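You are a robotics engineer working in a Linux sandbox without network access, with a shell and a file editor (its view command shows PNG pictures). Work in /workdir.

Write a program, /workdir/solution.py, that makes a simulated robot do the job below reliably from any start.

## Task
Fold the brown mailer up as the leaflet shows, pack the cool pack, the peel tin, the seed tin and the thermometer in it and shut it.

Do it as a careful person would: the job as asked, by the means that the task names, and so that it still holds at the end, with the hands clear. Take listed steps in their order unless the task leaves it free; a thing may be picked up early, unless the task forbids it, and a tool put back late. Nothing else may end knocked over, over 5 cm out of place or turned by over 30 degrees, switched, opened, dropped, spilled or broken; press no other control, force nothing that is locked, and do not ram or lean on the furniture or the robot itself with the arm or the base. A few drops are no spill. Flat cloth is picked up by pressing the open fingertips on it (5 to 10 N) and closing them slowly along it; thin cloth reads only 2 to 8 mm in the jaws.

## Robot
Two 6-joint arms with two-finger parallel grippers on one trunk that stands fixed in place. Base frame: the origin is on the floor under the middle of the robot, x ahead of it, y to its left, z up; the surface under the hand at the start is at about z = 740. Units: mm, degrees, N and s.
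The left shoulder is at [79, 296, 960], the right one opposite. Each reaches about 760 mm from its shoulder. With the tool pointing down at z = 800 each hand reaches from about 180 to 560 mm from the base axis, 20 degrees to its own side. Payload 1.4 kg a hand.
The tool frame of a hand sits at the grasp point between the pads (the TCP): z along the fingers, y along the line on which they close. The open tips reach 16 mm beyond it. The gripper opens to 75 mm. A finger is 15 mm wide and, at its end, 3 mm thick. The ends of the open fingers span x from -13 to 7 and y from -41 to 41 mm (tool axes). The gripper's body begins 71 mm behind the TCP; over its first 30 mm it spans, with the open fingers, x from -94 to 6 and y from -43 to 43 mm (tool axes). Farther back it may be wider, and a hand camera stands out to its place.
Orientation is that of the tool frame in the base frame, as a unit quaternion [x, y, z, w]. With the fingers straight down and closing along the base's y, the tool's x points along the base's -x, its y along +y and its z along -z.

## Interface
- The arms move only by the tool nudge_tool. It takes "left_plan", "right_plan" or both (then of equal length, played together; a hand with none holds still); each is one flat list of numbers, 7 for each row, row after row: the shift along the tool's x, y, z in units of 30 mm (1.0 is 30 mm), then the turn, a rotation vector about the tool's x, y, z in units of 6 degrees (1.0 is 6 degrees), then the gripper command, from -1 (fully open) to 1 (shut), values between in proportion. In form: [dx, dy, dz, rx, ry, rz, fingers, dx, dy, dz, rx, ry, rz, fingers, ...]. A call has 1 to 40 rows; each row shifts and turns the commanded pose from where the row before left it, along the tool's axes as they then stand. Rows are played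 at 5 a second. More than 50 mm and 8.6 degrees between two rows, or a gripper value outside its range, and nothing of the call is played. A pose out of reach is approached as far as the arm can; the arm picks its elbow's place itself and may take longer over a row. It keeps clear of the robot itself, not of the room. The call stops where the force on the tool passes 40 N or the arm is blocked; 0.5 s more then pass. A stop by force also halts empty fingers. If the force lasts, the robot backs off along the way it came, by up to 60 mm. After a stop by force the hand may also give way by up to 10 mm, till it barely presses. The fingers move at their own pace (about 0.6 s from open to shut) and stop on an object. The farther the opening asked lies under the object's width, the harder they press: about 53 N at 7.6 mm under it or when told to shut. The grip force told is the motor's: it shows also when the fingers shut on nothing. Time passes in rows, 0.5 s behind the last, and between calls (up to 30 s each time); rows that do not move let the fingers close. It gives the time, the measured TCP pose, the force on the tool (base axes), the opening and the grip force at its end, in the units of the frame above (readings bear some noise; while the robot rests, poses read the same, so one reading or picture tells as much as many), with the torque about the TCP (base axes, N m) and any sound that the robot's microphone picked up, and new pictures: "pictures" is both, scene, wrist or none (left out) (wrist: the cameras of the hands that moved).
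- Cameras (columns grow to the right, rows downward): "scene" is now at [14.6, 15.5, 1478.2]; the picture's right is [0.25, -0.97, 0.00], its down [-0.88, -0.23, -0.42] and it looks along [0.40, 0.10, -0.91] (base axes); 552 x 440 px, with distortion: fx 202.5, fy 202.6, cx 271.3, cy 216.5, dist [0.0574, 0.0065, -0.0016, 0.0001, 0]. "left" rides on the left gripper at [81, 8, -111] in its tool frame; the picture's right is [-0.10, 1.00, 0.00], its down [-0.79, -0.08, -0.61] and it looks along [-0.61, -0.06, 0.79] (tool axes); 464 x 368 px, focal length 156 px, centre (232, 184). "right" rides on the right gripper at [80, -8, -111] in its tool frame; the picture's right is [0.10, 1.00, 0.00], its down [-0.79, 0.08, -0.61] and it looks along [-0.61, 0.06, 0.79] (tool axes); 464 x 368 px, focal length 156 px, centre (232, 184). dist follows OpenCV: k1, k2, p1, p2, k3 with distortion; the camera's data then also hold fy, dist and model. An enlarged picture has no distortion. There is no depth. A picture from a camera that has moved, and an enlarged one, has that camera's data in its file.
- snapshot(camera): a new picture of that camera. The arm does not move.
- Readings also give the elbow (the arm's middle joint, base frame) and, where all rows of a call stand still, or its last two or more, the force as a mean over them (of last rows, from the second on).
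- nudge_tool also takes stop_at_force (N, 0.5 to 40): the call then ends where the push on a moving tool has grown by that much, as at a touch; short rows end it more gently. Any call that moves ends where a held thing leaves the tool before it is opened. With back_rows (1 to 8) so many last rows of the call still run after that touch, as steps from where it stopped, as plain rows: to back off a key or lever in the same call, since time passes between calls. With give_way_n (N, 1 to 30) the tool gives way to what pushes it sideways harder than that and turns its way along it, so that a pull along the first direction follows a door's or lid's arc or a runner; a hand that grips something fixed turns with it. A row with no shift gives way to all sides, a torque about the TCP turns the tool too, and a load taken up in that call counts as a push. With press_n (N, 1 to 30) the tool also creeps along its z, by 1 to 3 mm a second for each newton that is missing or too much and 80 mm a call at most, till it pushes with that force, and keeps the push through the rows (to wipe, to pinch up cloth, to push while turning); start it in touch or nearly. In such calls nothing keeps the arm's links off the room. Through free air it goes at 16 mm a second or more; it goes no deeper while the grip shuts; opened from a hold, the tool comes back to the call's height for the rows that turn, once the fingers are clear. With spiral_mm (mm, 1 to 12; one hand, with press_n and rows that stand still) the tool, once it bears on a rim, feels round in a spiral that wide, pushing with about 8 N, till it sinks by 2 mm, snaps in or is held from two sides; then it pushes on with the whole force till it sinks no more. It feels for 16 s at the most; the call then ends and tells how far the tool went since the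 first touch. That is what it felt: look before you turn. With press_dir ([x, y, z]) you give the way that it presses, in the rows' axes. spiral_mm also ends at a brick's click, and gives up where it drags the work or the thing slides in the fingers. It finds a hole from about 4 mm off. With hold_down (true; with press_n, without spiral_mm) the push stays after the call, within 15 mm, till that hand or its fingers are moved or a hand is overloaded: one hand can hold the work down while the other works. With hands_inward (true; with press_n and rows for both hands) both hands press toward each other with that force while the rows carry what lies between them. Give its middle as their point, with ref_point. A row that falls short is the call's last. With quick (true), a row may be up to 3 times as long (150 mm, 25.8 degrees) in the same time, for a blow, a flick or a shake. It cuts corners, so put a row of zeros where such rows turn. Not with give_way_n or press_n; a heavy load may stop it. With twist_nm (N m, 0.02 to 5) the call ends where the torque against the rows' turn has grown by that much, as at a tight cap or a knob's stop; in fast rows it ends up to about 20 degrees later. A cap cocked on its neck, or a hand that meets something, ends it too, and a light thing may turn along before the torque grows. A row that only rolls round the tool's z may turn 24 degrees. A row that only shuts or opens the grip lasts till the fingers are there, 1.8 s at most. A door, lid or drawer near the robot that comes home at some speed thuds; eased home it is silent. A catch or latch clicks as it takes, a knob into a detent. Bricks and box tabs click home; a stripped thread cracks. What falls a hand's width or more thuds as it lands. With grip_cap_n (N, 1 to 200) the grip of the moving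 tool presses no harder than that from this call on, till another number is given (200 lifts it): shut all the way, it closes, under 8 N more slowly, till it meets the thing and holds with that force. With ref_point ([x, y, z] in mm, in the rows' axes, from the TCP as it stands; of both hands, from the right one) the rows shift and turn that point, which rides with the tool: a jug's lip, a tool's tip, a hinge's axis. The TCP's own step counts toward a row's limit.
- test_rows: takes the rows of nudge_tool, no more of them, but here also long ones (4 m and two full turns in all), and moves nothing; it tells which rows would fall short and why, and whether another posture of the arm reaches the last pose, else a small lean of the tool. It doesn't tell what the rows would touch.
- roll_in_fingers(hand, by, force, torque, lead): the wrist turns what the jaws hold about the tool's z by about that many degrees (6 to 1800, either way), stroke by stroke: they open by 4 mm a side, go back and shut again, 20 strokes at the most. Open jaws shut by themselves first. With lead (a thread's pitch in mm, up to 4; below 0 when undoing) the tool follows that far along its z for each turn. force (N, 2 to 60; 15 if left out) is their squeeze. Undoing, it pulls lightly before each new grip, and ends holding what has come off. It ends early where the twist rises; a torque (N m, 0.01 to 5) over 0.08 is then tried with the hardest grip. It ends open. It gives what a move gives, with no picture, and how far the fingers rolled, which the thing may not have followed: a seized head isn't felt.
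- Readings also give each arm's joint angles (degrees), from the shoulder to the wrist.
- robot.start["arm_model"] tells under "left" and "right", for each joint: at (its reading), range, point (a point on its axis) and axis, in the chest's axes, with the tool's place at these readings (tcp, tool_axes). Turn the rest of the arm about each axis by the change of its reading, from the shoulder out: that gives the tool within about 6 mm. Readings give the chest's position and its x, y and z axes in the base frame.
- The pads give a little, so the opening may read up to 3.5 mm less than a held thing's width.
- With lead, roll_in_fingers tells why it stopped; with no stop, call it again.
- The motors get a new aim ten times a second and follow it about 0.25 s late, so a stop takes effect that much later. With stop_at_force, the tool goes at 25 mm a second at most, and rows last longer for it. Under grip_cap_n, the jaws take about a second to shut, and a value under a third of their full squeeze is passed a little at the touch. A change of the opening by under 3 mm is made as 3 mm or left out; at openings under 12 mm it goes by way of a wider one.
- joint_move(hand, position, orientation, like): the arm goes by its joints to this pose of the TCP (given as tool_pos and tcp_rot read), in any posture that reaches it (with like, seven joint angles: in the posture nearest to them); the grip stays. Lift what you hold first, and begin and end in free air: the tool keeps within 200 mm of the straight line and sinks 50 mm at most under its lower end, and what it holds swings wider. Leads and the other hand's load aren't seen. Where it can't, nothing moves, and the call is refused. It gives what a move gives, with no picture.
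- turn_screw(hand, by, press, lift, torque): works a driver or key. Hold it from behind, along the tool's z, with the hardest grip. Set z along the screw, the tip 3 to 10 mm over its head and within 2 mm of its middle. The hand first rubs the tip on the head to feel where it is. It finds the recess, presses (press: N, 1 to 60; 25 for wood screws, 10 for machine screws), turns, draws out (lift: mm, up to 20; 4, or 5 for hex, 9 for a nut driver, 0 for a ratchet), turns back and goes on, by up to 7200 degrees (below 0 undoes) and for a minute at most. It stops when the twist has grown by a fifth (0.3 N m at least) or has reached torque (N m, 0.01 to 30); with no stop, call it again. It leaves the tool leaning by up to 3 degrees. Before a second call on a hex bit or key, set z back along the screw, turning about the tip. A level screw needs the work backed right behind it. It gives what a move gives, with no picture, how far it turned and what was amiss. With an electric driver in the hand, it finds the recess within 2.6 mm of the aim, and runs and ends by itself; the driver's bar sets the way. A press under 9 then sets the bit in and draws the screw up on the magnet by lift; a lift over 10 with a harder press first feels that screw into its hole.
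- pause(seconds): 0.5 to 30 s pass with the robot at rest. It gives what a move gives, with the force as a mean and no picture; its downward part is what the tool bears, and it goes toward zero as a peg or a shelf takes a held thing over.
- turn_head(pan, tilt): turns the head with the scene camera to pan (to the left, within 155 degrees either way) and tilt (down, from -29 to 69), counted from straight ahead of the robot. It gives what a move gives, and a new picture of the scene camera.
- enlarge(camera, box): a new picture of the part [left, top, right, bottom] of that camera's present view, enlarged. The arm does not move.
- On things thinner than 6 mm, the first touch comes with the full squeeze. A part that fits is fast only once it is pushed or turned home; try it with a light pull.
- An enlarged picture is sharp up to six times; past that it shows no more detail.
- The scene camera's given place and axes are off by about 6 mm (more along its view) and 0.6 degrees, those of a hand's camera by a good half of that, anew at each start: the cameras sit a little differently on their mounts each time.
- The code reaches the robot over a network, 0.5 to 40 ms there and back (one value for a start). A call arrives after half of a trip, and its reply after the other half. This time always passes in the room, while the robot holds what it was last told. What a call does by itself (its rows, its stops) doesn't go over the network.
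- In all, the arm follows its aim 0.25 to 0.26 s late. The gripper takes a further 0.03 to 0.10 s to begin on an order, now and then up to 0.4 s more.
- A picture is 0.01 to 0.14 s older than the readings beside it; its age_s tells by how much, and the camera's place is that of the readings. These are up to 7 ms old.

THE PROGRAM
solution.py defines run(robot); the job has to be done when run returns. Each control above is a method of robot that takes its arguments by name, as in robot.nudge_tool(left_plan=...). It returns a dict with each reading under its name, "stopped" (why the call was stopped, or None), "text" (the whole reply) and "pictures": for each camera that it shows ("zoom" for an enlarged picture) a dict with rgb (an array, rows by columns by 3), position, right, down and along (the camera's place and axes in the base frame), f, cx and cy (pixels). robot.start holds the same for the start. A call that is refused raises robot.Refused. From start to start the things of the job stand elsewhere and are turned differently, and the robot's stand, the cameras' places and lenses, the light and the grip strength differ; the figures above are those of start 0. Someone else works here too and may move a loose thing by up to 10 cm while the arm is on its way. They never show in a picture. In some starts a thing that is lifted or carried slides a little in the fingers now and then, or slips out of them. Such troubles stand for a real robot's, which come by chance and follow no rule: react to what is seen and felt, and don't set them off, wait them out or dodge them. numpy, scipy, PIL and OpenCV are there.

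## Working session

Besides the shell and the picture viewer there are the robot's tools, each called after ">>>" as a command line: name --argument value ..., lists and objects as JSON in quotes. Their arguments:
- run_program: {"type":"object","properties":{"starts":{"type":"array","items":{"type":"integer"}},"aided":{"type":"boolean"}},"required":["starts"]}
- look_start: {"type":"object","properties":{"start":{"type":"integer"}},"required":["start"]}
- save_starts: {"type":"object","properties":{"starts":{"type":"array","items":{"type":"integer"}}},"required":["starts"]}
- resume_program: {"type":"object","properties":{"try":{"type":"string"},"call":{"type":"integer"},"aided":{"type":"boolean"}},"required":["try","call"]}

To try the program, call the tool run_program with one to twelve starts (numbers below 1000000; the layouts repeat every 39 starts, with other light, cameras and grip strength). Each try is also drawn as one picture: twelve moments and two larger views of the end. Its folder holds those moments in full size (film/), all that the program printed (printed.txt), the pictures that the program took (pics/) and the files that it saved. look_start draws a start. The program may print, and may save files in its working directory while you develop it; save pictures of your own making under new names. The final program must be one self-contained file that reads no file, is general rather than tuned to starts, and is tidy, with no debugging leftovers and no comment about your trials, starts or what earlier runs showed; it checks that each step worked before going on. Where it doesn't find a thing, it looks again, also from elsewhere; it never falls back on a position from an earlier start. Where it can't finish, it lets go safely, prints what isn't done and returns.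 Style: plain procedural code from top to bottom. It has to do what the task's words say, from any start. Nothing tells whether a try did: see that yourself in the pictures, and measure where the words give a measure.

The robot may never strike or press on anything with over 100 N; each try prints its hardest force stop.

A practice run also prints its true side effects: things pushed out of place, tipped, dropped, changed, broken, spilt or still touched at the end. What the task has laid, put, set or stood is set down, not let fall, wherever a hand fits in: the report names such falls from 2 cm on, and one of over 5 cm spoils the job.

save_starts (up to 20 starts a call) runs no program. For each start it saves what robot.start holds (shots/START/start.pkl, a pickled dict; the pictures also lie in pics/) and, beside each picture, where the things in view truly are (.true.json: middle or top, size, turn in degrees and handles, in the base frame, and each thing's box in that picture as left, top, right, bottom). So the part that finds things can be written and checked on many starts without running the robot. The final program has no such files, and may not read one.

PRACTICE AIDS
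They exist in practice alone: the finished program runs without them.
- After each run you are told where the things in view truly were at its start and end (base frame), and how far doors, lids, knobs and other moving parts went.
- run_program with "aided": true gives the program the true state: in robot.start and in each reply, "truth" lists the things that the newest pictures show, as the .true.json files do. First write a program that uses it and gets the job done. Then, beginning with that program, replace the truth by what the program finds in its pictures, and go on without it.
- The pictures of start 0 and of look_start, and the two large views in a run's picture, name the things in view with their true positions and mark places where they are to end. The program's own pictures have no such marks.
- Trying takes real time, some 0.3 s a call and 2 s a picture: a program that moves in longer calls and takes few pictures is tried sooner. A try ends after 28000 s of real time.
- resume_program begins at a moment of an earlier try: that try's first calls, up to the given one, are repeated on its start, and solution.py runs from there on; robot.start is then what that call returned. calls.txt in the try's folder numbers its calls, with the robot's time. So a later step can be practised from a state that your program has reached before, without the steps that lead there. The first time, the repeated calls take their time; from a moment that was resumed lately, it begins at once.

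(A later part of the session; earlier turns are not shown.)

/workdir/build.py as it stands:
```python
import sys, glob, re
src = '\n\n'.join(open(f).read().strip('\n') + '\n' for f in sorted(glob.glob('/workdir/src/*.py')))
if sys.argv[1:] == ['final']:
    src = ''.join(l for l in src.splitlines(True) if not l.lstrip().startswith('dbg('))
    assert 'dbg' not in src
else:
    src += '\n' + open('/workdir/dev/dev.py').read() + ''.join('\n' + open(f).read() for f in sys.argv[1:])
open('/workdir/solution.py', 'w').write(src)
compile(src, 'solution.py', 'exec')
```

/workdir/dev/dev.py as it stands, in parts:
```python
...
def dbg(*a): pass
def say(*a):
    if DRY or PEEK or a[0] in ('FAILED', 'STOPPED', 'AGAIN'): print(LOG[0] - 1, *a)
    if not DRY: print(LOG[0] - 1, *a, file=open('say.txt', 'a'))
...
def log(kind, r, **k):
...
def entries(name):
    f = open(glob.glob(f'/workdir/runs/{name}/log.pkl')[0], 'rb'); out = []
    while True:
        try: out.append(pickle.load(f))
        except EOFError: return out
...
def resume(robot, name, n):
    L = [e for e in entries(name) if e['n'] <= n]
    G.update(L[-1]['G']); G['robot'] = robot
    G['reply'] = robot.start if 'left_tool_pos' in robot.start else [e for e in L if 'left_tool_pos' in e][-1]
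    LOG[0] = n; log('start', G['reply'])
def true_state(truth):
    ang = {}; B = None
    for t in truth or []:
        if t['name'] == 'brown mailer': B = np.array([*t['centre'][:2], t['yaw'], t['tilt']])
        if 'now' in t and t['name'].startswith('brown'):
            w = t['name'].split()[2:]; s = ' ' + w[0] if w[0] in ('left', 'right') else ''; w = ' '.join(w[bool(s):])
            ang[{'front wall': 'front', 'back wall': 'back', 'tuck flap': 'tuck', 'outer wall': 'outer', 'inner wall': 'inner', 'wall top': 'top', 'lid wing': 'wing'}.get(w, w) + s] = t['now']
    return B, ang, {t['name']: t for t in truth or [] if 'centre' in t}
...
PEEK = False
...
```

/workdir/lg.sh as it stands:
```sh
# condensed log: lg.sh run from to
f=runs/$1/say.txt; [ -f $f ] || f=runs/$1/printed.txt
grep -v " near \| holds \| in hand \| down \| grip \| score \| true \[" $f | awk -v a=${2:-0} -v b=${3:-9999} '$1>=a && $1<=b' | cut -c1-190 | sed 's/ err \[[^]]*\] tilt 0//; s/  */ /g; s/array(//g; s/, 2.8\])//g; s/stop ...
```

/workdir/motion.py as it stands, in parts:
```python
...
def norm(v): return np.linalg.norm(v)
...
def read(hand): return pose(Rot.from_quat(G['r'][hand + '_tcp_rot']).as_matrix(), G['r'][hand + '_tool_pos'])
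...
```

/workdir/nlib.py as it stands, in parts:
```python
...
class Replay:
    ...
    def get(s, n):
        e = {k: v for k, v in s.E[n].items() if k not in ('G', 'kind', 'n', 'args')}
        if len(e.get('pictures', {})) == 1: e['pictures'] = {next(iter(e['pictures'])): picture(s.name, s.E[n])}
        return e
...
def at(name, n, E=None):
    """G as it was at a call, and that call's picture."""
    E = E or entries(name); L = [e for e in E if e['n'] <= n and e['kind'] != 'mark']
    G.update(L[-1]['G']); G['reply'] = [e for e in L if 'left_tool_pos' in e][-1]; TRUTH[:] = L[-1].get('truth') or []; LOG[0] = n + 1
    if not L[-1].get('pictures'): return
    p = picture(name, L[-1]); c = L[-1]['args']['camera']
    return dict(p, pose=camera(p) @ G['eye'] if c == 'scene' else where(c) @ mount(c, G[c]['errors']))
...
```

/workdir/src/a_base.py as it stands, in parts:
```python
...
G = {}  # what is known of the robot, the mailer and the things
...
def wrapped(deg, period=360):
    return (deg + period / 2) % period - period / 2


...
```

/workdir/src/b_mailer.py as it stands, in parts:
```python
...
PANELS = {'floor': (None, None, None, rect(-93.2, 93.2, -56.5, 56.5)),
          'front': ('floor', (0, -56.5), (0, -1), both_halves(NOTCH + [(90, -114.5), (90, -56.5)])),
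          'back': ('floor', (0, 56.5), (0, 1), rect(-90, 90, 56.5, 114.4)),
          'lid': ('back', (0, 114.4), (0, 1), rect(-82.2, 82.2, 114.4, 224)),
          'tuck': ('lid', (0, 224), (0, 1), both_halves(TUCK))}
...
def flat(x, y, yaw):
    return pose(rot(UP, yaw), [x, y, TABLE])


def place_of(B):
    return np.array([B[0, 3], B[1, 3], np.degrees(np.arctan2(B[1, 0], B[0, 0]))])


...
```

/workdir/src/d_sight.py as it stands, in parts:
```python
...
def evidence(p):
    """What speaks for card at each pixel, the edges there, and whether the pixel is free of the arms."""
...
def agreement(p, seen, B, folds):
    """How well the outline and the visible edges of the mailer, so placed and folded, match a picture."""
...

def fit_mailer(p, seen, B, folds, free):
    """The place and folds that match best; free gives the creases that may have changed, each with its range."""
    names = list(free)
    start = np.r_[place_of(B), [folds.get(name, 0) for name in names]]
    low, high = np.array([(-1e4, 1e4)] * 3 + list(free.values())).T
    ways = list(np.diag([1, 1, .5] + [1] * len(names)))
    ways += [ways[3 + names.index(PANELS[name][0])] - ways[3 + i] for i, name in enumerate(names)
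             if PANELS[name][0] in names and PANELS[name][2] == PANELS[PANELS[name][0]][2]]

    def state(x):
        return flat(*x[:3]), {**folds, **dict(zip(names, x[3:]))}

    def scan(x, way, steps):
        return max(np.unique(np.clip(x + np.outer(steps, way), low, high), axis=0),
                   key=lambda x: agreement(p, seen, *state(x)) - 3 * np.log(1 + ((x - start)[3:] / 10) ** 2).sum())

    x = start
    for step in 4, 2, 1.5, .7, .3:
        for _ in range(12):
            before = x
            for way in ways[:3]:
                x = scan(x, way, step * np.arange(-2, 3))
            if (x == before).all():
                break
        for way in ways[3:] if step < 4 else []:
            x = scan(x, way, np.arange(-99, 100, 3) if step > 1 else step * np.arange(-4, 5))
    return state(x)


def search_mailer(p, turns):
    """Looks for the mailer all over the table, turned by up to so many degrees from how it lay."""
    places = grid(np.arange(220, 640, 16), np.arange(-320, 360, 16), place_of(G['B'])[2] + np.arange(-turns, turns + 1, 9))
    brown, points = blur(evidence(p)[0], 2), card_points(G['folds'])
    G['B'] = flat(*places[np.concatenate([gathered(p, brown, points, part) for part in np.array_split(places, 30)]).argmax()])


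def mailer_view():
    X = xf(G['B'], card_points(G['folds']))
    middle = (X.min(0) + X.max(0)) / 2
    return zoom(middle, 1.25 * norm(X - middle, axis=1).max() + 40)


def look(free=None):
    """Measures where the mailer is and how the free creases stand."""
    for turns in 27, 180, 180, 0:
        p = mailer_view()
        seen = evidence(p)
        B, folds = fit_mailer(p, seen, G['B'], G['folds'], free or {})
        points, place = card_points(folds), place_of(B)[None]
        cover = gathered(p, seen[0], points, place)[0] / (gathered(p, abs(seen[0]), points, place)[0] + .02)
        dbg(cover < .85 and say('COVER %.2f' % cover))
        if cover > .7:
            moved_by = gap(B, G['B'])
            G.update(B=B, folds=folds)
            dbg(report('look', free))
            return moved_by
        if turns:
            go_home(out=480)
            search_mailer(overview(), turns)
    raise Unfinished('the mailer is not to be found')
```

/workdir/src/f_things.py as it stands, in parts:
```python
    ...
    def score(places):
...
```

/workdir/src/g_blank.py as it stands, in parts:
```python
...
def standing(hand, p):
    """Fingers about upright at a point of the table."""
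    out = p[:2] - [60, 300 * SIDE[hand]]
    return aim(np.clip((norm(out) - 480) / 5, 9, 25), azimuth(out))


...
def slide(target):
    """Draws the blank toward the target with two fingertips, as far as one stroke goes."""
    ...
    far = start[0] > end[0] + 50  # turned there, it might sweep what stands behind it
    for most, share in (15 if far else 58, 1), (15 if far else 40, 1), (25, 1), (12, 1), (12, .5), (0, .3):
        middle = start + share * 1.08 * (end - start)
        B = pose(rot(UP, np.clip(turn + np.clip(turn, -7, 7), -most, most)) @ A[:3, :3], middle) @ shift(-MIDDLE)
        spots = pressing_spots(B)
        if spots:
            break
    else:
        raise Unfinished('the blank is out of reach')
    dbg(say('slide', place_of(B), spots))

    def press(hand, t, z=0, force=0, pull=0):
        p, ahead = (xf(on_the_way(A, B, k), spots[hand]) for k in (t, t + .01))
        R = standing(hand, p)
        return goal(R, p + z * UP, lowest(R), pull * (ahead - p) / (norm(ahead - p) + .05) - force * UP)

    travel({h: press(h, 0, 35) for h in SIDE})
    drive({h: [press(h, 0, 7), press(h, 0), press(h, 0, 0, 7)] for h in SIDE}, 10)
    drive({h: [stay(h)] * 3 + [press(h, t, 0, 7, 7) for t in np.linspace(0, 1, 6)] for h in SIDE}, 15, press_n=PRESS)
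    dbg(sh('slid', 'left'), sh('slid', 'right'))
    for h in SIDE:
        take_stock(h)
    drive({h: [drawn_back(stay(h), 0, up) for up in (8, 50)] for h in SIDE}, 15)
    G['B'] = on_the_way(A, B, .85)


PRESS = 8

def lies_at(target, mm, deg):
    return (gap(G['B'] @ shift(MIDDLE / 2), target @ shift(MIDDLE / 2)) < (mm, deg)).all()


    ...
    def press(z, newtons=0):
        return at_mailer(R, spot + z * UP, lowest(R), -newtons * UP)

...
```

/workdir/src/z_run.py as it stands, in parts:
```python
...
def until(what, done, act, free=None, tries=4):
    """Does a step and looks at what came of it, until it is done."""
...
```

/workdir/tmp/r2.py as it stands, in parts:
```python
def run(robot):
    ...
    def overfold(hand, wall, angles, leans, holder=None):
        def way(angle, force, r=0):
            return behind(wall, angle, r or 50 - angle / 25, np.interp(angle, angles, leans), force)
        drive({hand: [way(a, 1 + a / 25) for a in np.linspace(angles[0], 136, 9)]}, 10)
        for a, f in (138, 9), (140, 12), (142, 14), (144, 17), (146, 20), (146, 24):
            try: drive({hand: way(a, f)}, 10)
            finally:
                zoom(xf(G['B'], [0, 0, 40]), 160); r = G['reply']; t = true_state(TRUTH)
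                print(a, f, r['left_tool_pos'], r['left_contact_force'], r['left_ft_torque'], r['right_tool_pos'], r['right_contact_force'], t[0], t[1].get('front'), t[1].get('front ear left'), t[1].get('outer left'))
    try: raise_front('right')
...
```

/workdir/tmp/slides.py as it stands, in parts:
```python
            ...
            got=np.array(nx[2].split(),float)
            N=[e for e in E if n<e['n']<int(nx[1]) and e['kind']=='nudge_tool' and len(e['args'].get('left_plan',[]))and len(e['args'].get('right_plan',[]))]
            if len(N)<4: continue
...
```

>>> resume_program --try "091_start6" --call 117 --aided true

```text
start 6: the program ran to its end; ended at 269 s after 76 calls; force stops 0; side effects: none; picture: runs/107_start6/film.png
truly, at the start (base frame, mm): brown mailer middle [391.0, 145.0, 741.0], turned 96.0 degrees; cool pack middle [575.0, 318.0, 749.0], turned 32.0 degrees; brown mailer inside top [387.0, 145.0, 743.0], turned 96.0 degrees; peel tin middle [382.0, 452.0, 749.0], turned 134.0 degrees; seed tin middle [307.0, -107.0, 749.0], turned 5.0 degrees; thermometer middle [576.0, -106.0, 748.0], turned 179.0 degrees; brown mailer right back ear middle [294.0, 250.0, 741.0], turned to 0.0 degrees (shut 90.0, open 0.0); brown mailer left lid wing middle [233.0, 23.0, 741.0], turned to 0.0 degrees (shut 90.0, open 0.0); brown mailer left back ear middle [320.0, 21.0, 741.0], turned to 0.0 degrees (shut 90.0, open 0.0); brown mailer right wall top middle [373.0, 299.0, 741.0], turned to 0.0 degrees (shut 90.0, open 0.0); brown mailer right outer wall middle [377.0, 267.0, 741.0], turned to -0.0 degrees (shut 90.0, open 0.0); brown mailer right inner wall middle [370.0, 330.0, 741.0], turned to 0.0 degrees (shut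 90.0, open 0.0); brown mailer right lid wing middle [210.0, 228.0, 741.0], turned to 0.0 degrees (shut 90.0, open 0.0); brown mailer left wall top middle [408.0, -9.0, 741.0], turned to 0.0 degrees (shut 90.0, open 0.0); brown mailer left outer wall middle [405.0, 23.0, 741.0], turned to -0.0 degrees (shut 90.0, open 0.0); brown mailer right front ear middle [462.0, 269.0, 741.0], turned to -0.0 degrees (shut 90.0, open 0.0)
truly, at the end (base frame, mm): brown mailer middle [365.0, 33.0, 742.0], turned 175.0 degrees; cool pack middle [488.0, 384.0, 749.0], turned 0.0 degrees; brown mailer inside top [364.0, 29.0, 743.0], turned 175.0 degrees; peel tin middle [382.0, 452.0, 749.0], turned 134.0 degrees; seed tin middle [420.0, -413.0, 749.0], turned 65.0 degrees; thermometer middle [540.0, -414.0, 748.0], turned -179.0 degrees; brown mailer tuck flap middle [343.0, -215.0, 742.0], turned to 0.2 degrees (shut 90.0, open 0.0); brown mailer right front ear middle [257.0, 127.0, 742.0], turned to 0.1 degrees (shut 90.0, open 0.0); brown mailer lid middle [350.0, -136.0, 741.0], turned to 0.0 degrees (shut 90.0, open 0.0); brown mailer right lid wing middle [247.0, -128.0, 742.0], turned to 0.3 degrees (shut 90.0, open 0.0); brown mailer front wall middle [372.0, 118.0, 742.0], turned to 0.0 degrees (shut 90.0, open 0.0); brown mailer left lid wing middle [453.0, -145.0, 742.0], turned to 0.2 degrees (shut 90.0, open 0.0); brown mailer right outer wall middle [243.0, 44.0, 742.0], turned to 0.0 degrees (shut 90.0, open 0.0); brown mailer right wall top middle [210.0, 46.0, 742.0], turned to 0.1 degrees (shut 90.0, open 0.0); brown mailer back wall middle [357.0, -52.0, 742.0], turned to -0.0 degrees (shut 90.0, open 0.0); brown mailer left front ear middle [486.0, 107.0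, 742.0], turned to 0.3 degrees (shut 90.0, open 0.0)
truly, parts that move: brown mailer right back ear turns from 90 (shut) to 0 (open) degrees: 0 at the start, 0 to 0.3 on the way, 0.3 at the end; brown mailer left lid wing turns from 90 (shut) to 0 (open) degrees: 0 at the start, 0 to 0.2 on the way, 0.2 at the end; brown mailer left back ear turns from 90 (shut) to 0 (open) degrees: 0 at the start, 0 to 0.2 on the way, 0.2 at the end; brown mailer right wall top turns from 90 (shut) to 0 (open) degrees: 0 at the start, 0 to 0.1 on the way, 0.1 at the end; brown mailer right outer wall turns from 90 (shut) to 0 (open) degrees: -0 at the start, -0 to 0.1 on the way, 0 at the end; brown mailer right inner wall turns from 90 (shut) to 0 (open) degrees: 0 at the start, 0 to 0 on the way, -0 at the end; brown mailer right lid wing turns from 90 (shut) to 0 (open) degrees: 0 at the start, 0 to 0.3 on the way, 0.3 at the end; brown mailer left wall top turns from 90 (shut) to 0 (open) degrees: 0 at the start, 0 to 0 on the way, 0 at the end
trial {'right': (-45, 250, 2.8)} {'right': (30, 0, 0)} 0 10 {'right': 0}
[321.  38. 166.   0.] | r [-39.  247.4   1.3] F [-1.6  0.   6.8]
[321.  39. 166.   0.] | r [-64.3 239.5   2.8] F [-4.2 -0.4  2.4]
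[321.  39. 166.   0.] | r [-75.9 237.1   1.9] F [-3.8 -0.8  1.8]
[321.  38. 166.   0.] | r [-80.6 235.7   1.7] F [-4.2  0.2  3.8]
[321.  38. 166.   0.] | r [-88.6 233.8   1.6] F [-3.5 -0.3  2.2]
trial {'right': (0, 170, 2.8)} {'right': (30, 0, 0)} 0 10 {'right': 0}
[321.  38. 166.   0.] | r [  2.6 168.    1.7] F [-0.3 -1.   7.3]
[327.  39. 168.   0.] | r [ -5.3 165.1   2. ] F [-4.8 -1.8  3. ]
[331.  40. 169.   0.] | r [ -6.7 165.    2. ] F [-5.6 -2.8  4.8]
[335.  40. 169.   0.] | r [-10.8 164.    2.3] F [-3.6 -0.5  2.8]
[340.  41. 170.   0.] | r [-10.6 164.2   2.2] F [-5.  -2.1  4.2]
trial {'right': (0, 170, 2.8)} {'right': (-30, 0, 0)} 0 10 {'right': 0}
[340.  41. 170.   0.] | r [  3.1 167.9   1.5] F [-2.9 -1.5  8.1]
[335.  40. 170.   0.] | r [  7.5 168.    2. ] F [5.2 0.9 5.9]
[328.  38. 169.   0.] | r [  6.3 168.    2.1] F [6.2 1.9 6.8]
[320.  38. 169.   0.] | r [  6.6 168.8   2. ] F [6.2 0.3 4.4]
[314.  37. 169.   0.] | r [  7.6 168.3   1.9] F [5.7 1.1 5.3]
trial {'right': (-50, 170, 2.8)} {'right': (30, 0, 0)} -8 10 {'right': 0}
[313.  37. 169.   0.] | r [-45.1 167.3   1.8] F [-3.9 -2.3  8.4]
[320.  37. 171.   0.] | r [-51.6 165.7   2.1] F [-5.6 -1.   5.3]
[323.  37. 172.   0.] | r [-52.4 165.9   1.7] F [-5.2 -1.2  5. ]
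[328.  36. 173.   0.] | r [-53.1 166.    1.9] F [-2.7  1.5  4.9]
[332.  35. 173.   0.] | r [-54.5 164.6   1.9] F [-7.  -2.2  4.9]
trial {'right': (-50, 170, 2.8)} {'right': (30, 0, 0)} 0 20 {'right': np.float64(-2.136363636363636)}
[332.  35. 173.   0.] | r [-47.4 167.4   0.1] F [-1.  -0.1 20.8]
[342.  34. 174.   0.] | r [-52.7 166.5   1.1] F [-8.2 -1.2 11.1]
[351.  34. 175.   0.] | r [-51.8 167.7   1. ] F [-9.  -1.3 13.5]
[357.  34. 175.   0.] | r [-52.6 167.7   1.3] F [-9.6 -0.2 12.5]
[365.  33. 175.   0.] | r [-53.4 166.8   1.1] F [-8.8 -1.2 12.9]
```

```bash
cd /workdir; python3 - <<'E'
f='src/g_blank.py'; s=open(f).read()
s=s.replace("/ 5, 9, 25)","/ 5, 0, 25)").replace("press(h, 0, 0, 7)] for","press(h, 0, 0, 14)] for").replace("press(h, t, 0, 7, 7)","press(h, t, 0, 14, 9)").replace("PRESS = 8","PRESS = 14")
open(f,'w').write(s)
E
cat > tmp/r5.py <<'E'
def run(robot):
    global PEEK
    resume(robot, '091_start6', 87); look(); PEEK = True
    s = 1 if abs(wrapped(place_of(G['B'])[2])) < 90 else -1
    target = flat(max(350, G['edge'] + 75), -60 * s, 90 - 90 * s)
    until('sliding the blank into place', lambda: lies_at(target, 20, 7), lambda: slide(target), tries=8)
E
python3 build.py tmp/r5.py
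```

```text
(no output)
```

>>> resume_program --try "091_start6" --call 87 --aided true

```text
start 6: the program ran to its end; ended at 182 s after 25 calls; force stops 0; side effects: none; picture: runs/108_start6/film.png
truly, at the start (base frame, mm): brown mailer middle [391.0, 145.0, 741.0], turned 96.0 degrees; cool pack middle [575.0, 318.0, 749.0], turned 32.0 degrees; brown mailer inside top [387.0, 145.0, 743.0], turned 96.0 degrees; peel tin middle [382.0, 452.0, 749.0], turned 134.0 degrees; seed tin middle [307.0, -107.0, 749.0], turned 5.0 degrees; thermometer middle [576.0, -106.0, 748.0], turned 179.0 degrees; brown mailer right back ear middle [294.0, 250.0, 741.0], turned to 0.0 degrees (shut 90.0, open 0.0); brown mailer left lid wing middle [233.0, 23.0, 741.0], turned to 0.0 degrees (shut 90.0, open 0.0); brown mailer left back ear middle [320.0, 21.0, 741.0], turned to 0.0 degrees (shut 90.0, open 0.0); brown mailer right wall top middle [373.0, 299.0, 741.0], turned to 0.0 degrees (shut 90.0, open 0.0); brown mailer right outer wall middle [377.0, 267.0, 741.0], turned to -0.0 degrees (shut 90.0, open 0.0); brown mailer right inner wall middle [370.0, 330.0, 741.0], turned to 0.0 degrees (shut 90.0, open 0.0); brown mailer right lid wing middle [210.0, 228.0, 741.0], turned to 0.0 degrees (shut 90.0, open 0.0); brown mailer left wall top middle [408.0, -9.0, 741.0], turned to 0.0 degrees (shut 90.0, open 0.0); brown mailer left outer wall middle [405.0, 23.0, 741.0], turned to -0.0 degrees (shut 90.0, open 0.0); brown mailer right front ear middle [462.0, 269.0, 741.0], turned to -0.0 degrees (shut 90.0, open 0.0)
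truly, at the end (base frame, mm): brown mailer middle [352.0, 58.0, 742.0], turned -178.0 degrees; cool pack middle [488.0, 384.0, 749.0], turned 0.0 degrees; brown mailer inside top [352.0, 54.0, 743.0], turned -178.0 degrees; peel tin middle [382.0, 452.0, 749.0], turned 134.0 degrees; seed tin middle [420.0, -413.0, 749.0], turned 65.0 degrees; thermometer middle [540.0, -414.0, 748.0], turned -179.0 degrees; brown mailer tuck flap middle [362.0, -192.0, 742.0], turned to 0.1 degrees (shut 90.0, open 0.0); brown mailer front wall middle [348.0, 143.0, 742.0], turned to -0.0 degrees (shut 90.0, open 0.0); brown mailer right front ear middle [234.0, 137.0, 742.0], turned to 0.5 degrees (shut 90.0, open 0.0); brown mailer right lid wing middle [255.0, -117.0, 742.0], turned to 0.4 degrees (shut 90.0, open 0.0); brown mailer lid middle [359.0, -111.0, 742.0], turned to -0.0 degrees (shut 90.0, open 0.0); brown mailer left front ear middle [463.0, 147.0, 742.0], turned to 0.4 degrees (shut 90.0, open 0.0); brown mailer right outer wall middle [229.0, 53.0, 742.0], turned to 0.0 degrees (shut 90.0, open 0.0); brown mailer left lid wing middle [462.0, -108.0, 742.0], turned to 0.4 degrees (shut 90.0, open 0.0); brown mailer right wall top middle [197.0, 52.0, 742.0], turned to -0.0 degrees (shut 90.0, open 0.0); brown mailer right inner wall middle [165.0, 50.0, 742.0], turned to -0.0 degrees (shut 90.0, open 0.0)
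truly, parts that move: brown mailer right back ear turns from 90 (shut) to 0 (open) degrees: 0 at the start, 0 to 0.5 on the way, 0.5 at the end; brown mailer left lid wing turns from 90 (shut) to 0 (open) degrees: 0 at the start, 0 to 0.4 on the way, 0.4 at the end; brown mailer left back ear turns from 90 (shut) to 0 (open) degrees: 0 at the start, -0.8 to 0.4 on the way, 0.4 at the end; brown mailer right wall top turns from 90 (shut) to 0 (open) degrees: 0 at the start, 0 to 0 on the way, -0 at the end; brown mailer right outer wall turns from 90 (shut) to 0 (open) degrees: -0 at the start, -0 to 0.2 on the way, 0 at the end; brown mailer right inner wall turns from 90 (shut) to 0 (open) degrees: 0 at the start, 0 to 0 on the way, -0 at the end; brown mailer right lid wing turns from 90 (shut) to 0 (open) degrees: 0 at the start, 0 to 0.4 on the way, 0.4 at the end; brown mailer left wall top turns from 90 (shut) to 0 (open) degrees: 0 at the start, 0 to 0 on the way, -0 at the end
88 MARK sliding the blank into place t=138
88 slide [392.8  32.6 136.9] {'left': array([118. , -85. ,   2.8]), 'right': array([-118. ,   85. ,    2.8])}
91 slid l [33.7 16.   1.8] miss [ 4.1 -2.4 -1. ] F [ 1.7 -6.9 12.3] w 0.0 ff 45.0
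91 slid r [-257.4    3.9    0.6] miss [ 3.1  6.9 -2.2] F [ 5.4  7.1 13.9] w 0.0 ff 45.0
96 look [381.  46. 131.] err [-3.5  3.7  0.7] tilt 0 
96 AGAIN sliding the blank into place
96 slide [ 343.9   59.  -173. ] {'left': array([-50. , -90. ,   2.8]), 'right': array([-50. , 170. ,   2.8])}
99 slid l [ 77.5 -71.3   0.6] miss [-3.7  1.2 -2.2] F [-6.6 -4.1 15.3] w 0.0 ff 45.2
99 slid r [-127.8   82.5    1.1] miss [ 7.3 10.6 -1.7] F [ 4.7  9.4 14.5] w 0.0 ff 45.4
104 look [367.  64. 171.] err [-3.3  3.2  0.6] tilt 0 
104 AGAIN sliding the blank into place
104 slide [ 342.1   59.2 -173. ] {'left': array([-50. , -90. ,   2.8]), 'right': array([ 45. , 250. ,   2.8])}
107 slid l [ -4.3 -90.3   0.6] miss [-5.2  1.1 -2.2] F [-9.5  0.2 15.8] w 0.0 ff 45.2
107 slid r [  2.1 261.5   0.8] miss [ 6.3 -0.  -2. ] F [ 9.2 -1.9 13.9] w 0.0 ff 45.1
112 look [ 349.   61. -177.] err [-3.2  3.4  0.5] tilt 0
```

```bash
cd /workdir; python3 - <<'E'
f='src/g_blank.py'; s=open(f).read()
s=s.replace("press_n=PRESS","press_n=14").replace("PRESS = 14\n\n\n","")
open(f,'w').write(s)
f='src/d_sight.py'; s=open(f).read()
s=s.replace("""    for turns in 27, 180, 180, 0:
        p = mailer_view()""","""    dbg(G.update(free=free))
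    for turns in 27, 180, 180, 0:
        p = mailer_view()""")
open(f,'w').write(s)
E
cat > tmp/bad.py <<'E'
import re,sys,glob
import numpy as np
for d in sorted(sum([glob.glob(f'/workdir/runs/{a}_start*') for a in sys.argv[1:]],[])):
    try: L=open(d+'/say.txt').read().splitlines()
    except: continue
    errs=[]
    for l in L:
        m=re.match(r'(\d+) (look|side) \[([^\]]*)\] err \[([^\]]*)\] tilt (\d+)(.*)',l)
        if m:
            e=np.array(m[4].split(),float); med=np.median(errs[-6:],0) if len(errs)>3 else e; errs.append(e)
            bad=[f'{k}:{a}/{b}' for k,a,b in re.findall(r'(\w+):(-?\d+)/(-?\d+)',m[6]) if abs(int(a)-int(b))>9 and k[0] not in 'ti']
            if bad or np.abs(e-med).max()>4: print(d[14:],m[1],m[2],(e-med).round(),' '.join(bad))
E
python3 tmp/bad.py 091 | head -70
```

```text
091_start1 69 look [-7.  3. -0.] 
091_start1 192 look [-2. 18. -0.] front:54/78
091_start1 206 look [-4. 18. -0.] front:59/81 back:89/76
091_start1 220 look [-3. 19.  0.] front:59/82 back:91/75 lid:-37/-25
091_start1 234 look [-4.  9.  0.] front:60/83 back:92/75 lid:-39/-25
091_start10 70 look [-0.  6. -0.] 
091_start11 226 look [-4. 20.  0.] front:49/76
091_start11 240 look [-4. 19. -1.] front:54/79 back:88/75
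091_start11 253 look [-2. 16. -1.] front:77/94 back:87/76 feR:-13/-39 feL:-13/-39
091_start11 262 look [ 1. -8.  0.] feR:-13/-39 feL:-13/-39
091_start11 277 look [ 0. -9. -1.] feR:90/-82 feL:-13/-39
091_start11 292 look [ 1. -8.  0.] feR:90/-82 feL:88/-82
091_start11 304 look [ 1. -8.  0.] feR:90/-82 feL:88/-82
091_start11 331 look [ 0. -0.  0.] feR:90/-82 feL:88/-82
091_start11 353 look [0. 1. 0.] feR:90/-82 feL:88/-82
091_start11 372 look [-1.  0.  0.] feR:90/-81 feL:88/-82
091_start11 390 look [-0.  0. -0.] feR:90/-81 feL:88/-82
091_start2 70 look [-3.  8. -0.] 
091_start2 122 look [-2.  5. -0.] 
091_start2 201 look [-3. 17. -0.] front:59/79
091_start2 216 look [-4. 18.  0.] front:59/80 back:87/73 lid:-32/-22
091_start2 230 look [-2. 17.  0.] front:61/82 back:88/73 lid:-34/-22
091_start2 244 look [-3. 10. -1.] front:61/82 back:89/73 lid:-36/-22
091_start3 69 look [-8.  7.  0.] 
091_start4 68 look [-11.  -3.   0.] 
```

```bash
cd /workdir; cat > tmp/fit1.py <<'E'
exec(open('/workdir/nlib.py').read())
import time
free={'front': (10, 100), 'back': (65, 100), 'lid': (-45, 20)}
for name,ns in (('091_start1',(192,206,234)),('091_start11',(226,240,253)),('091_start2',(201,216))):
    E=entries(name)
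    for n in ns:
        p=at(name,n,E); seen=evidence(p); Bt,ang,_=true_state(TRUTH)
        t=time.time(); B,f=fit_mailer(p,seen,G['B'],G['folds'],free); t=time.time()-t
        ft={**G['folds'],**{k:v for k,v in ang.items() if k in free}}
        B2,f2=fit_mailer(p,seen,flat(*Bt[:3]),ft,free)
        print(name,n,'%.1fs'%t,'prior',place_of(G['B'])-Bt[:3],{k:round(v) for k,v in G['folds'].items()})
        for b,ff in (B,f),(B2,f2): print('    ',place_of(b)-Bt[:3],[round(ff[k]) for k in free],[round(ang[k]) for k in free],'%.0f'%agreement(p,seen,b,ff))
E
python3 tmp/fit1.py
```

```text
091_start1 192 3.8s prior [ -1.8 -14.1  -2.6] {'front': 16, 'tuck': 16, 'back': 86, 'back ear right': -13, 'back ear left': -13, 'lid': -28}Traceback (most recent call last):
  File "/workdir/tmp/fit1.py", line 12, in <module>
    for b,ff in (B,f),(B2,f2): print('    ',place_of(b)-Bt[:3],[round(ff[k]) for k in free],[round(ang[k]) for k in free],'%.0f'%agreement(p,seen,b,ff))
                                                                                                   ~~~^^^
KeyError: 'back'
```

```bash
cd /workdir; sed -i 's/round(ang\[k\])/round(ang.get(k,999))/' tmp/fit1.py; python3 tmp/fit1.py
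```

```text
091_start1 192 4.1s prior [ -1.8 -14.1  -2.6] {'front': 16, 'tuck': 16, 'back': 86, 'back ear right': -13, 'back ear left': -13, 'lid': -28}
     [-1.1 18.7 -0.1] [54, 87, -31] [78, 999, -25] 4796
     [1.1 0.3 0.2] [76, 77, -25] [78, 999, -25] 5400
091_start1 206 3.1s prior [-5.1 -0.3 -2.1] {'front': 54, 'tuck': 16, 'back': 87, 'back ear right': -13, 'back ear left': -13, 'lid': -31}
     [-2.8 19.1  0.2] [59, 89, -34] [81, 76, -25] 4776
     [ 0.4 -0.7  0.4] [81, 75, -24] [81, 76, -25] 5298
091_start1 234 2.6s prior [-5.6  6.1 -1.4] {'front': 59, 'tuck': 16, 'back': 91, 'back ear right': -13, 'back ear left': -13, 'lid': -37}
     [-3.6 19.4  0.6] [60, 92, -39] [83, 75, -25] 5012
     [ 0.8 -0.4  0.6] [83, 75, -24] [83, 75, -25] 5448
091_start11 226 3.4s prior [ -6.1 -10.4  -0.1] {'front': 30, 'tuck': 14, 'back': 85, 'back ear right': -13, 'back ear left': -13, 'lid': -25}
     [-6.3 24.1  0.9] [49, 86, -27] [76, 999, -24] 5751
     [-3.7  4.   0.8] [76, 74, -19] [76, 999, -24] 6436
091_start11 240 3.3s prior [-9.3  5.1 -0.1] {'front': 49, 'tuck': 14, 'back': 86, 'back ear right': -13, 'back ear left': -13, 'lid': -27}
     [-6.4 23.6  0.3] [54, 88, -30] [79, 75, -24] 5780
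     [-2.5  2.8  0.4] [79, 74, -22] [79, 75, -24] 6462
091_start11 253 4.1s prior [-4.4 14.6  1.3] {'front': 85, 'tuck': 14, 'back': 88, 'back ear right': -13, 'back ear left': -13, 'lid': -30, 'front ear right': -13, 'front ear left': -13}
     [-5.2 20.6  0.1] [77, 87, -30] [94, 76, -24] 5437
     [-1.7  4.   0.4] [93, 76, -23] [94, 76, -24] 5977
091_start2 201 4.5s prior [ -5.2 -10.8  -0.1] {'front': 27, 'tuck': 17, 'back': 84, 'back ear right': -13, 'back ear left': -13, 'lid': -27}
     [-4.9 23.   0.3] [59, 85, -29] [79, 999, -22] 5692
     [-3.6  7.7  0.4] [77, 75, -22] [79, 999, -22] 6186
091_start2 216 3.0s prior [-9.9  6.  -0.7] {'front': 59, 'tuck': 17, 'back': 85, 'back ear right': -13, 'back ear left': -13, 'lid': -29}
     [-6.3 24.   0.5] [59, 87, -32] [80, 73, -22] 5706
     [-3.2  6.   1. ] [79, 74, -22] [80, 73, -22] 6206
```

```bash
cd /workdir; python3 - <<'E'
f='src/d_sight.py'; s=open(f).read()
old=s[s.index("    def scan(x, way, steps):"):s.index("def search_mailer")]
new='''    def score(x):
        return agreement(p, seen, *state(x)) - 3 * np.log(1 + ((x - start)[3:] / 10) ** 2).sum()

    def scan(x, ways, steps):
        for way in ways:
            x = max(np.unique(np.clip(x + np.outer(steps, way), low, high), axis=0), key=score)
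        return x

    def climb(x, steps):
        for step in steps:
            for _ in range(12):
                before, x = x, scan(x, ways[:3], step * np.arange(-2, 3))
                if (x == before).all():
                    break
            if step < 4:
                x = scan(x, ways[3:], np.arange(-99, 100, 3) if step > 1 else step * np.arange(-4, 5))
        return x

    x = climb(start, (4, 2, 1.5))
    if names and norm((x - start)[:2]) > 6:  # a shift of the whole may be making up for a wrong fold
        others = [scan(x + mm * way, ways[3:], np.arange(-96, 100, 6)) for mm in (-15, 15) for way in ways[:2]]
        x = max(x, climb(max(others, key=score), (2, 1.5)), key=score)
    return state(climb(x, (.7, .3)))


'''
s=s.replace(old,new); open(f,'w').write(s)
E
python3 tmp/fit1.py
```

```text
091_start1 192 6.4s prior [ -1.8 -14.1  -2.6] {'front': 16, 'tuck': 16, 'back': 86, 'back ear right': -13, 'back ear left': -13, 'lid': -28}
     [0.3 2.1 0. ] [74, 79, -28] [78, 999, -25] 5357
     [1.1 0.3 0.2] [76, 77, -25] [78, 999, -25] 5400
091_start1 206 6.6s prior [-5.1 -0.3 -2.1] {'front': 54, 'tuck': 16, 'back': 87, 'back ear right': -13, 'back ear left': -13, 'lid': -31}
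     [-1.4  3.4  0.2] [76, 80, -30] [81, 76, -25] 5216
     [ 0.4 -0.7  0.4] [81, 75, -24] [81, 76, -25] 5298
091_start1 234 5.9s prior [-5.6  6.1 -1.4] {'front': 59, 'tuck': 16, 'back': 91, 'back ear right': -13, 'back ear left': -13, 'lid': -37}
     [-0.7  4.4 -0.3] [77, 84, -36] [83, 75, -25] 5249
     [ 0.8 -0.4  0.6] [83, 75, -24] [83, 75, -25] 5448
091_start11 226 7.3s prior [ -6.1 -10.4  -0.1] {'front': 30, 'tuck': 14, 'back': 85, 'back ear right': -13, 'back ear left': -13, 'lid': -25}
     [-3.9  6.5  0.8] [72, 78, -25] [76, 999, -24] 6391
     [-3.7  4.   0.8] [76, 74, -19] [76, 999, -24] 6436
091_start11 240 7.8s prior [-9.3  5.1 -0.1] {'front': 49, 'tuck': 14, 'back': 86, 'back ear right': -13, 'back ear left': -13, 'lid': -27}
     [-4.2  7.1 -0.1] [74, 79, -26] [79, 75, -24] 6329
     [-2.5  2.8  0.4] [79, 74, -22] [79, 75, -24] 6462
091_start11 253 6.5s prior [-4.4 14.6  1.3] {'front': 85, 'tuck': 14, 'back': 88, 'back ear right': -13, 'back ear left': -13, 'lid': -30, 'front ear right': -13, 'front ear left': -13}
     [-2.   3.6  0.3] [94, 75, -22] [94, 76, -24] 5977
     [-1.7  4.   0.4] [93, 76, -23] [94, 76, -24] 5977
091_start2 201 7.5s prior [ -5.2 -10.8  -0.1] {'front': 27, 'tuck': 17, 'back': 84, 'back ear right': -13, 'back ear left': -13, 'lid': -27}
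     [-2.6  8.   0.7] [77, 77, -26] [79, 999, -22] 6177
     [-3.6  7.7  0.4] [77, 75, -22] [79, 999, -22] 6186
091_start2 216 6.5s prior [-9.9  6.  -0.7] {'front': 59, 'tuck': 17, 'back': 85, 'back ear right': -13, 'back ear left': -13, 'lid': -29}
     [-3.5  8.4  1. ] [77, 77, -27] [80, 73, -22] 6136
     [-3.2  6.   1. ] [79, 74, -22] [80, 73, -22] 6206
```

```bash
cd /workdir; cp src/d_sight.py tmp/d_sight_jump.py; python3 - <<'E'
f='src/d_sight.py'; s=open(f).read()
old=s[s.index("def fit_mailer("):s.index("def search_mailer")]
new='''def fit_mailer(p, seen, B, folds, free):
    """The place and folds that match best; free gives the creases that may have changed, each with its range."""
    names = list(free)
    start = np.r_[place_of(B), [folds.get(name, 0) for name in names]]
    low, high = np.array([(-1e4, 1e4)] * 3 + list(free.values())).T
    ways = list(np.diag([1, 1, .5] + [1] * len(names)))
    ways += [ways[3 + names.index(PANELS[name][0])] - ways[3 + i] for i, name in enumerate(names)
             if PANELS[name][0] in names and PANELS[name][2] == PANELS[PANELS[name][0]][2]]
    if 'back' in names:  # the floor shifts under walls whose tops stay
        ways.append(np.r_[B[:2, 1], 0, [{'front': -1.2, 'back': .8, 'lid': -.6}.get(name, 0) for name in names]] / 3)

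    def state(x):
        return flat(*x[:3]), {**folds, **dict(zip(names, x[3:]))}

    def scan(x, way, steps):
        return max(np.unique(np.clip(x + np.outer(steps, way), low, high), axis=0),
                   key=lambda x: agreement(p, seen, *state(x)) - 3 * np.log(1 + ((x - start)[3:] / 10) ** 2).sum())

    x = start
    for step in 4, 2, 1.5, .7, .3:
        for _ in range(12):
            before = x
            for way in ways[:3]:
                x = scan(x, way, step * np.arange(-2, 3))
            if (x == before).all():
                break
        for way in ways[3:] if step < 4 else []:
            x = scan(x, way, np.arange(-99, 100, 3) if step > 1 else step * np.arange(-4, 5))
    return state(x)


'''
s=s.replace(old,new); open(f,'w').write(s)
E
python3 tmp/fit1.py
```

```text
091_start1 192 5.6s prior [ -1.8 -14.1  -2.6] {'front': 16, 'tuck': 16, 'back': 86, 'back ear right': -13, 'back ear left': -13, 'lid': -28}
     [ 1.2 -0.3  0.1] [77, 71, -16] [78, 999, -25] 5265
     [1.1 0.2 0.2] [76, 77, -25] [78, 999, -25] 5400
091_start1 206 5.1s prior [-5.1 -0.3 -2.1] {'front': 54, 'tuck': 16, 'back': 87, 'back ear right': -13, 'back ear left': -13, 'lid': -31}
     [-1.  -0.   0.3] [80, 74, -22] [81, 76, -25] 5287
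     [-0.   0.8  0.4] [79, 76, -25] [81, 76, -25] 5308
091_start1 234 5.1s prior [-5.6  6.1 -1.4] {'front': 59, 'tuck': 16, 'back': 91, 'back ear right': -13, 'back ear left': -13, 'lid': -37}
     [-0.1  0.5  0.4] [81, 76, -26] [83, 75, -25] 5456
     [0.4 0.7 0.6] [82, 76, -26] [83, 75, -25] 5456
091_start11 226 6.2s prior [ -6.1 -10.4  -0.1] {'front': 30, 'tuck': 14, 'back': 85, 'back ear right': -13, 'back ear left': -13, 'lid': -25}
     [-3.6  3.8  0.9] [76, 73, -18] [76, 999, -24] 6417
     [-3.1  3.7  0.9] [76, 73, -19] [76, 999, -24] 6437
091_start11 240 4.9s prior [-9.3  5.1 -0.1] {'front': 49, 'tuck': 14, 'back': 86, 'back ear right': -13, 'back ear left': -13, 'lid': -27}
     [-3.3  3.   0.2] [78, 73, -20] [79, 75, -24] 6462
     [-3.4  3.6  0. ] [77, 76, -24] [79, 75, -24] 6457
091_start11 253 4.2s prior [-4.4 14.6  1.3] {'front': 85, 'tuck': 14, 'back': 88, 'back ear right': -13, 'back ear left': -13, 'lid': -30, 'front ear right': -13, 'front ear left': -13}
     [-3.4  3.7  0.3] [94, 74, -19] [94, 76, -24] 5967
     [-2.9  4.2  0.4] [93, 75, -22] [94, 76, -24] 5985
091_start2 201 5.0s prior [ -5.2 -10.8  -0.1] {'front': 27, 'tuck': 17, 'back': 84, 'back ear right': -13, 'back ear left': -13, 'lid': -27}
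     [-3.2  5.6  0.7] [79, 73, -20] [79, 999, -22] 6196
     [-3.   6.   0.8] [79, 74, -21] [79, 999, -22] 6207
091_start2 216 5.4s prior [-9.9  6.  -0.7] {'front': 59, 'tuck': 17, 'back': 85, 'back ear right': -13, 'back ear left': -13, 'lid': -29}
     [-3.4  5.6  0.9] [80, 72, -21] [80, 73, -22] 6195
     [-3.2  6.   1. ] [79, 74, -22] [80, 73, -22] 6206
```

```bash
cd /workdir; sh lg.sh 091_start12 150 232 | head -40; python3 - <<'E'
exec(open('/workdir/nlib.py').read())
for e in entries('091_start12'):
    if 'out of reach' in e.get('text',''):
        print(e['n'], e['text'][:600].replace('\n',' | ')); print(e['G']['left']['goal']['T'][:3], e['right_tool_pos'], e['left_joint angles'], len(e['args'].get('left_plan',[]))/7)
E
```

```text
152 look [329. -60. -5.] front:24/22
152 MARK lifting the tuck flap t=252
156 pinch -3.7 l [ -3. 253.7 -0.4] miss [-3. 3.5 0.2] F [ 1.4 2.3 21.9] w 52.6 ff 12.1
159 tilted 40 48.4
161 STOPPED  6 (left hand): left
168 look [329. -94. -4.] tuck:21/17
168 MARK folding the back wall up t=280
190 look [ 324. -105. -4.] back:82/84 lid:-23/-26 tuck:14/17
190 MARK folding the front wall up t=331
191 TILTED left 16
199 TILTED left 16
203 look [ 324. -100. -5.] front:86/87 back:83/84 lid:-24/-26
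203 MARK turning the mailer to face the robot t=374
203 TILTED left 16
206 FAILED turning the mailer to face the robot out of reach
208 TILTED left 4
208 TILTED left 4
212 look [326. -99. -4.] front:86/87 back:77/76 lid:-27/-26 tuck:16/17
212 AGAIN turning the mailer to face the robot
212 TILTED left 16
215 FAILED turning the mailer to face the robot out of reach
216 TILTED left 2
220 look [327. -97. -3.] front:85/86 back:77/76 lid:-27/-26 tuck:16/17
220 AGAIN turning the mailer to face the robot
220 TILTED left 16
229 look [391. -1. -89.] front:87 back:77 lid:-29 tuck:19
229 MARK folding the right ears in t=440
206 time: 385.6 | left_tool_pos: [313.3, -150.9, 824.4] | left_tcp_rot: [0.049, 0.988, 0.009, 0.145] | left_contact_force: [-1.0, 0.4, 2.4] | left_ft_torque: [0.09, -0.02, 0.02] | left_grip_width: 44.9 | left_finger_force: 0.0 | left_joint angles: [61.5, 63.6, 0.0, 42.0, 66.5, 104.7, 54.8] | left_elbow: [181.9, 75.1, 1077.1] | left hand out of reach, approached as far as the arm can: row 1 (row 1: the arm would meet the other arm; short by 4.0 mm and 0.0 degrees) | right_tool_pos: [286.6, -311.2, 906.8] | right_tcp_rot: [-0.317, 0.934, 0.048, 0.156] | right_contact_force: [1.8, -0.4, -0.8] | right_ft_torque: [0.03, -0.07, 
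[[  -0.9    0.1    0.3  314.9]
 [   0.1    1.    -0.  -156.9]
 [  -0.3    0.    -1.   780.2]] [286.6, -311.2, 906.8] [61.5, 63.6, 0.0, 42.0, 66.5, 104.7, 54.8] 3.0
207 time: 386.3 | left_tool_pos: [314.1, -152.5, 822.9] | left_tcp_rot: [0.05, 0.988, 0.005, 0.147] | left_contact_force: [1.2, -2.4, 2.5] | left_ft_torque: [0.06, -0.02, 0.06] | left_grip_width: 56.9 | left_finger_force: 0.0 | left_joint angles: [61.5, 63.5, 0.0, 42.4, 65.6, 104.7, 54.7] | left_elbow: [182.0, 75.0, 1077.9] | left hand out of reach, approached as far as the arm can: row 1 (row 1: the arm would meet the other arm; short by 4.0 mm and 1.0 degrees) | right_tool_pos: [286.6, -311.2, 906.7] | right_tcp_rot: [-0.317, 0.934, 0.048, 0.156] | right_contact_force: [1.3, -0.9, -0.5] | right_ft_torque: [0.01, -0.05, -
[[  -1.     0.1    0.3  313.9]
 [   0.1    1.    -0.  -154.6]
 [  -0.3    0.    -1.   825.9]] [286.6, -311.2, 906.7] [61.5, 63.5, 0.0, 42.4, 65.6, 104.7, 54.7] 1.0
215 time: 407.3 | left_tool_pos: [316.8, -151.6, 809.1] | left_tcp_rot: [0.045, 0.988, 0.007, 0.147] | left_contact_force: [-3.8, 5.4, 1.4] | left_ft_torque: [0.09, 0.0, 0.0] | left_grip_width: 44.9 | left_finger_force: 0.1 | left_joint angles: [61.3, 64.4, 0.0, 43.8, 63.6, 104.8, 55.0] | left_elbow: [184.0, 73.9, 1074.0] | left hand out of reach, approached as far as the arm can: row 2 (row 2: the arm would meet the other arm; short by 9.0 mm and 0.0 degrees) | right_tool_pos: [286.3, -311.3, 906.7] | right_tcp_rot: [-0.318, 0.934, 0.048, 0.156] | right_contact_force: [2.1, 0.4, -0.9] | right_ft_torque: [0.03, -0.02, -0.0
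[[  -0.9    0.1    0.3  317. ]
 [   0.1    1.    -0.  -155.4]
 [  -0.3    0.    -1.   780.2]] [286.3, -311.3, 906.7] [61.3, 64.4, 0.0, 43.8, 63.6, 104.8, 55.0] 3.0
```

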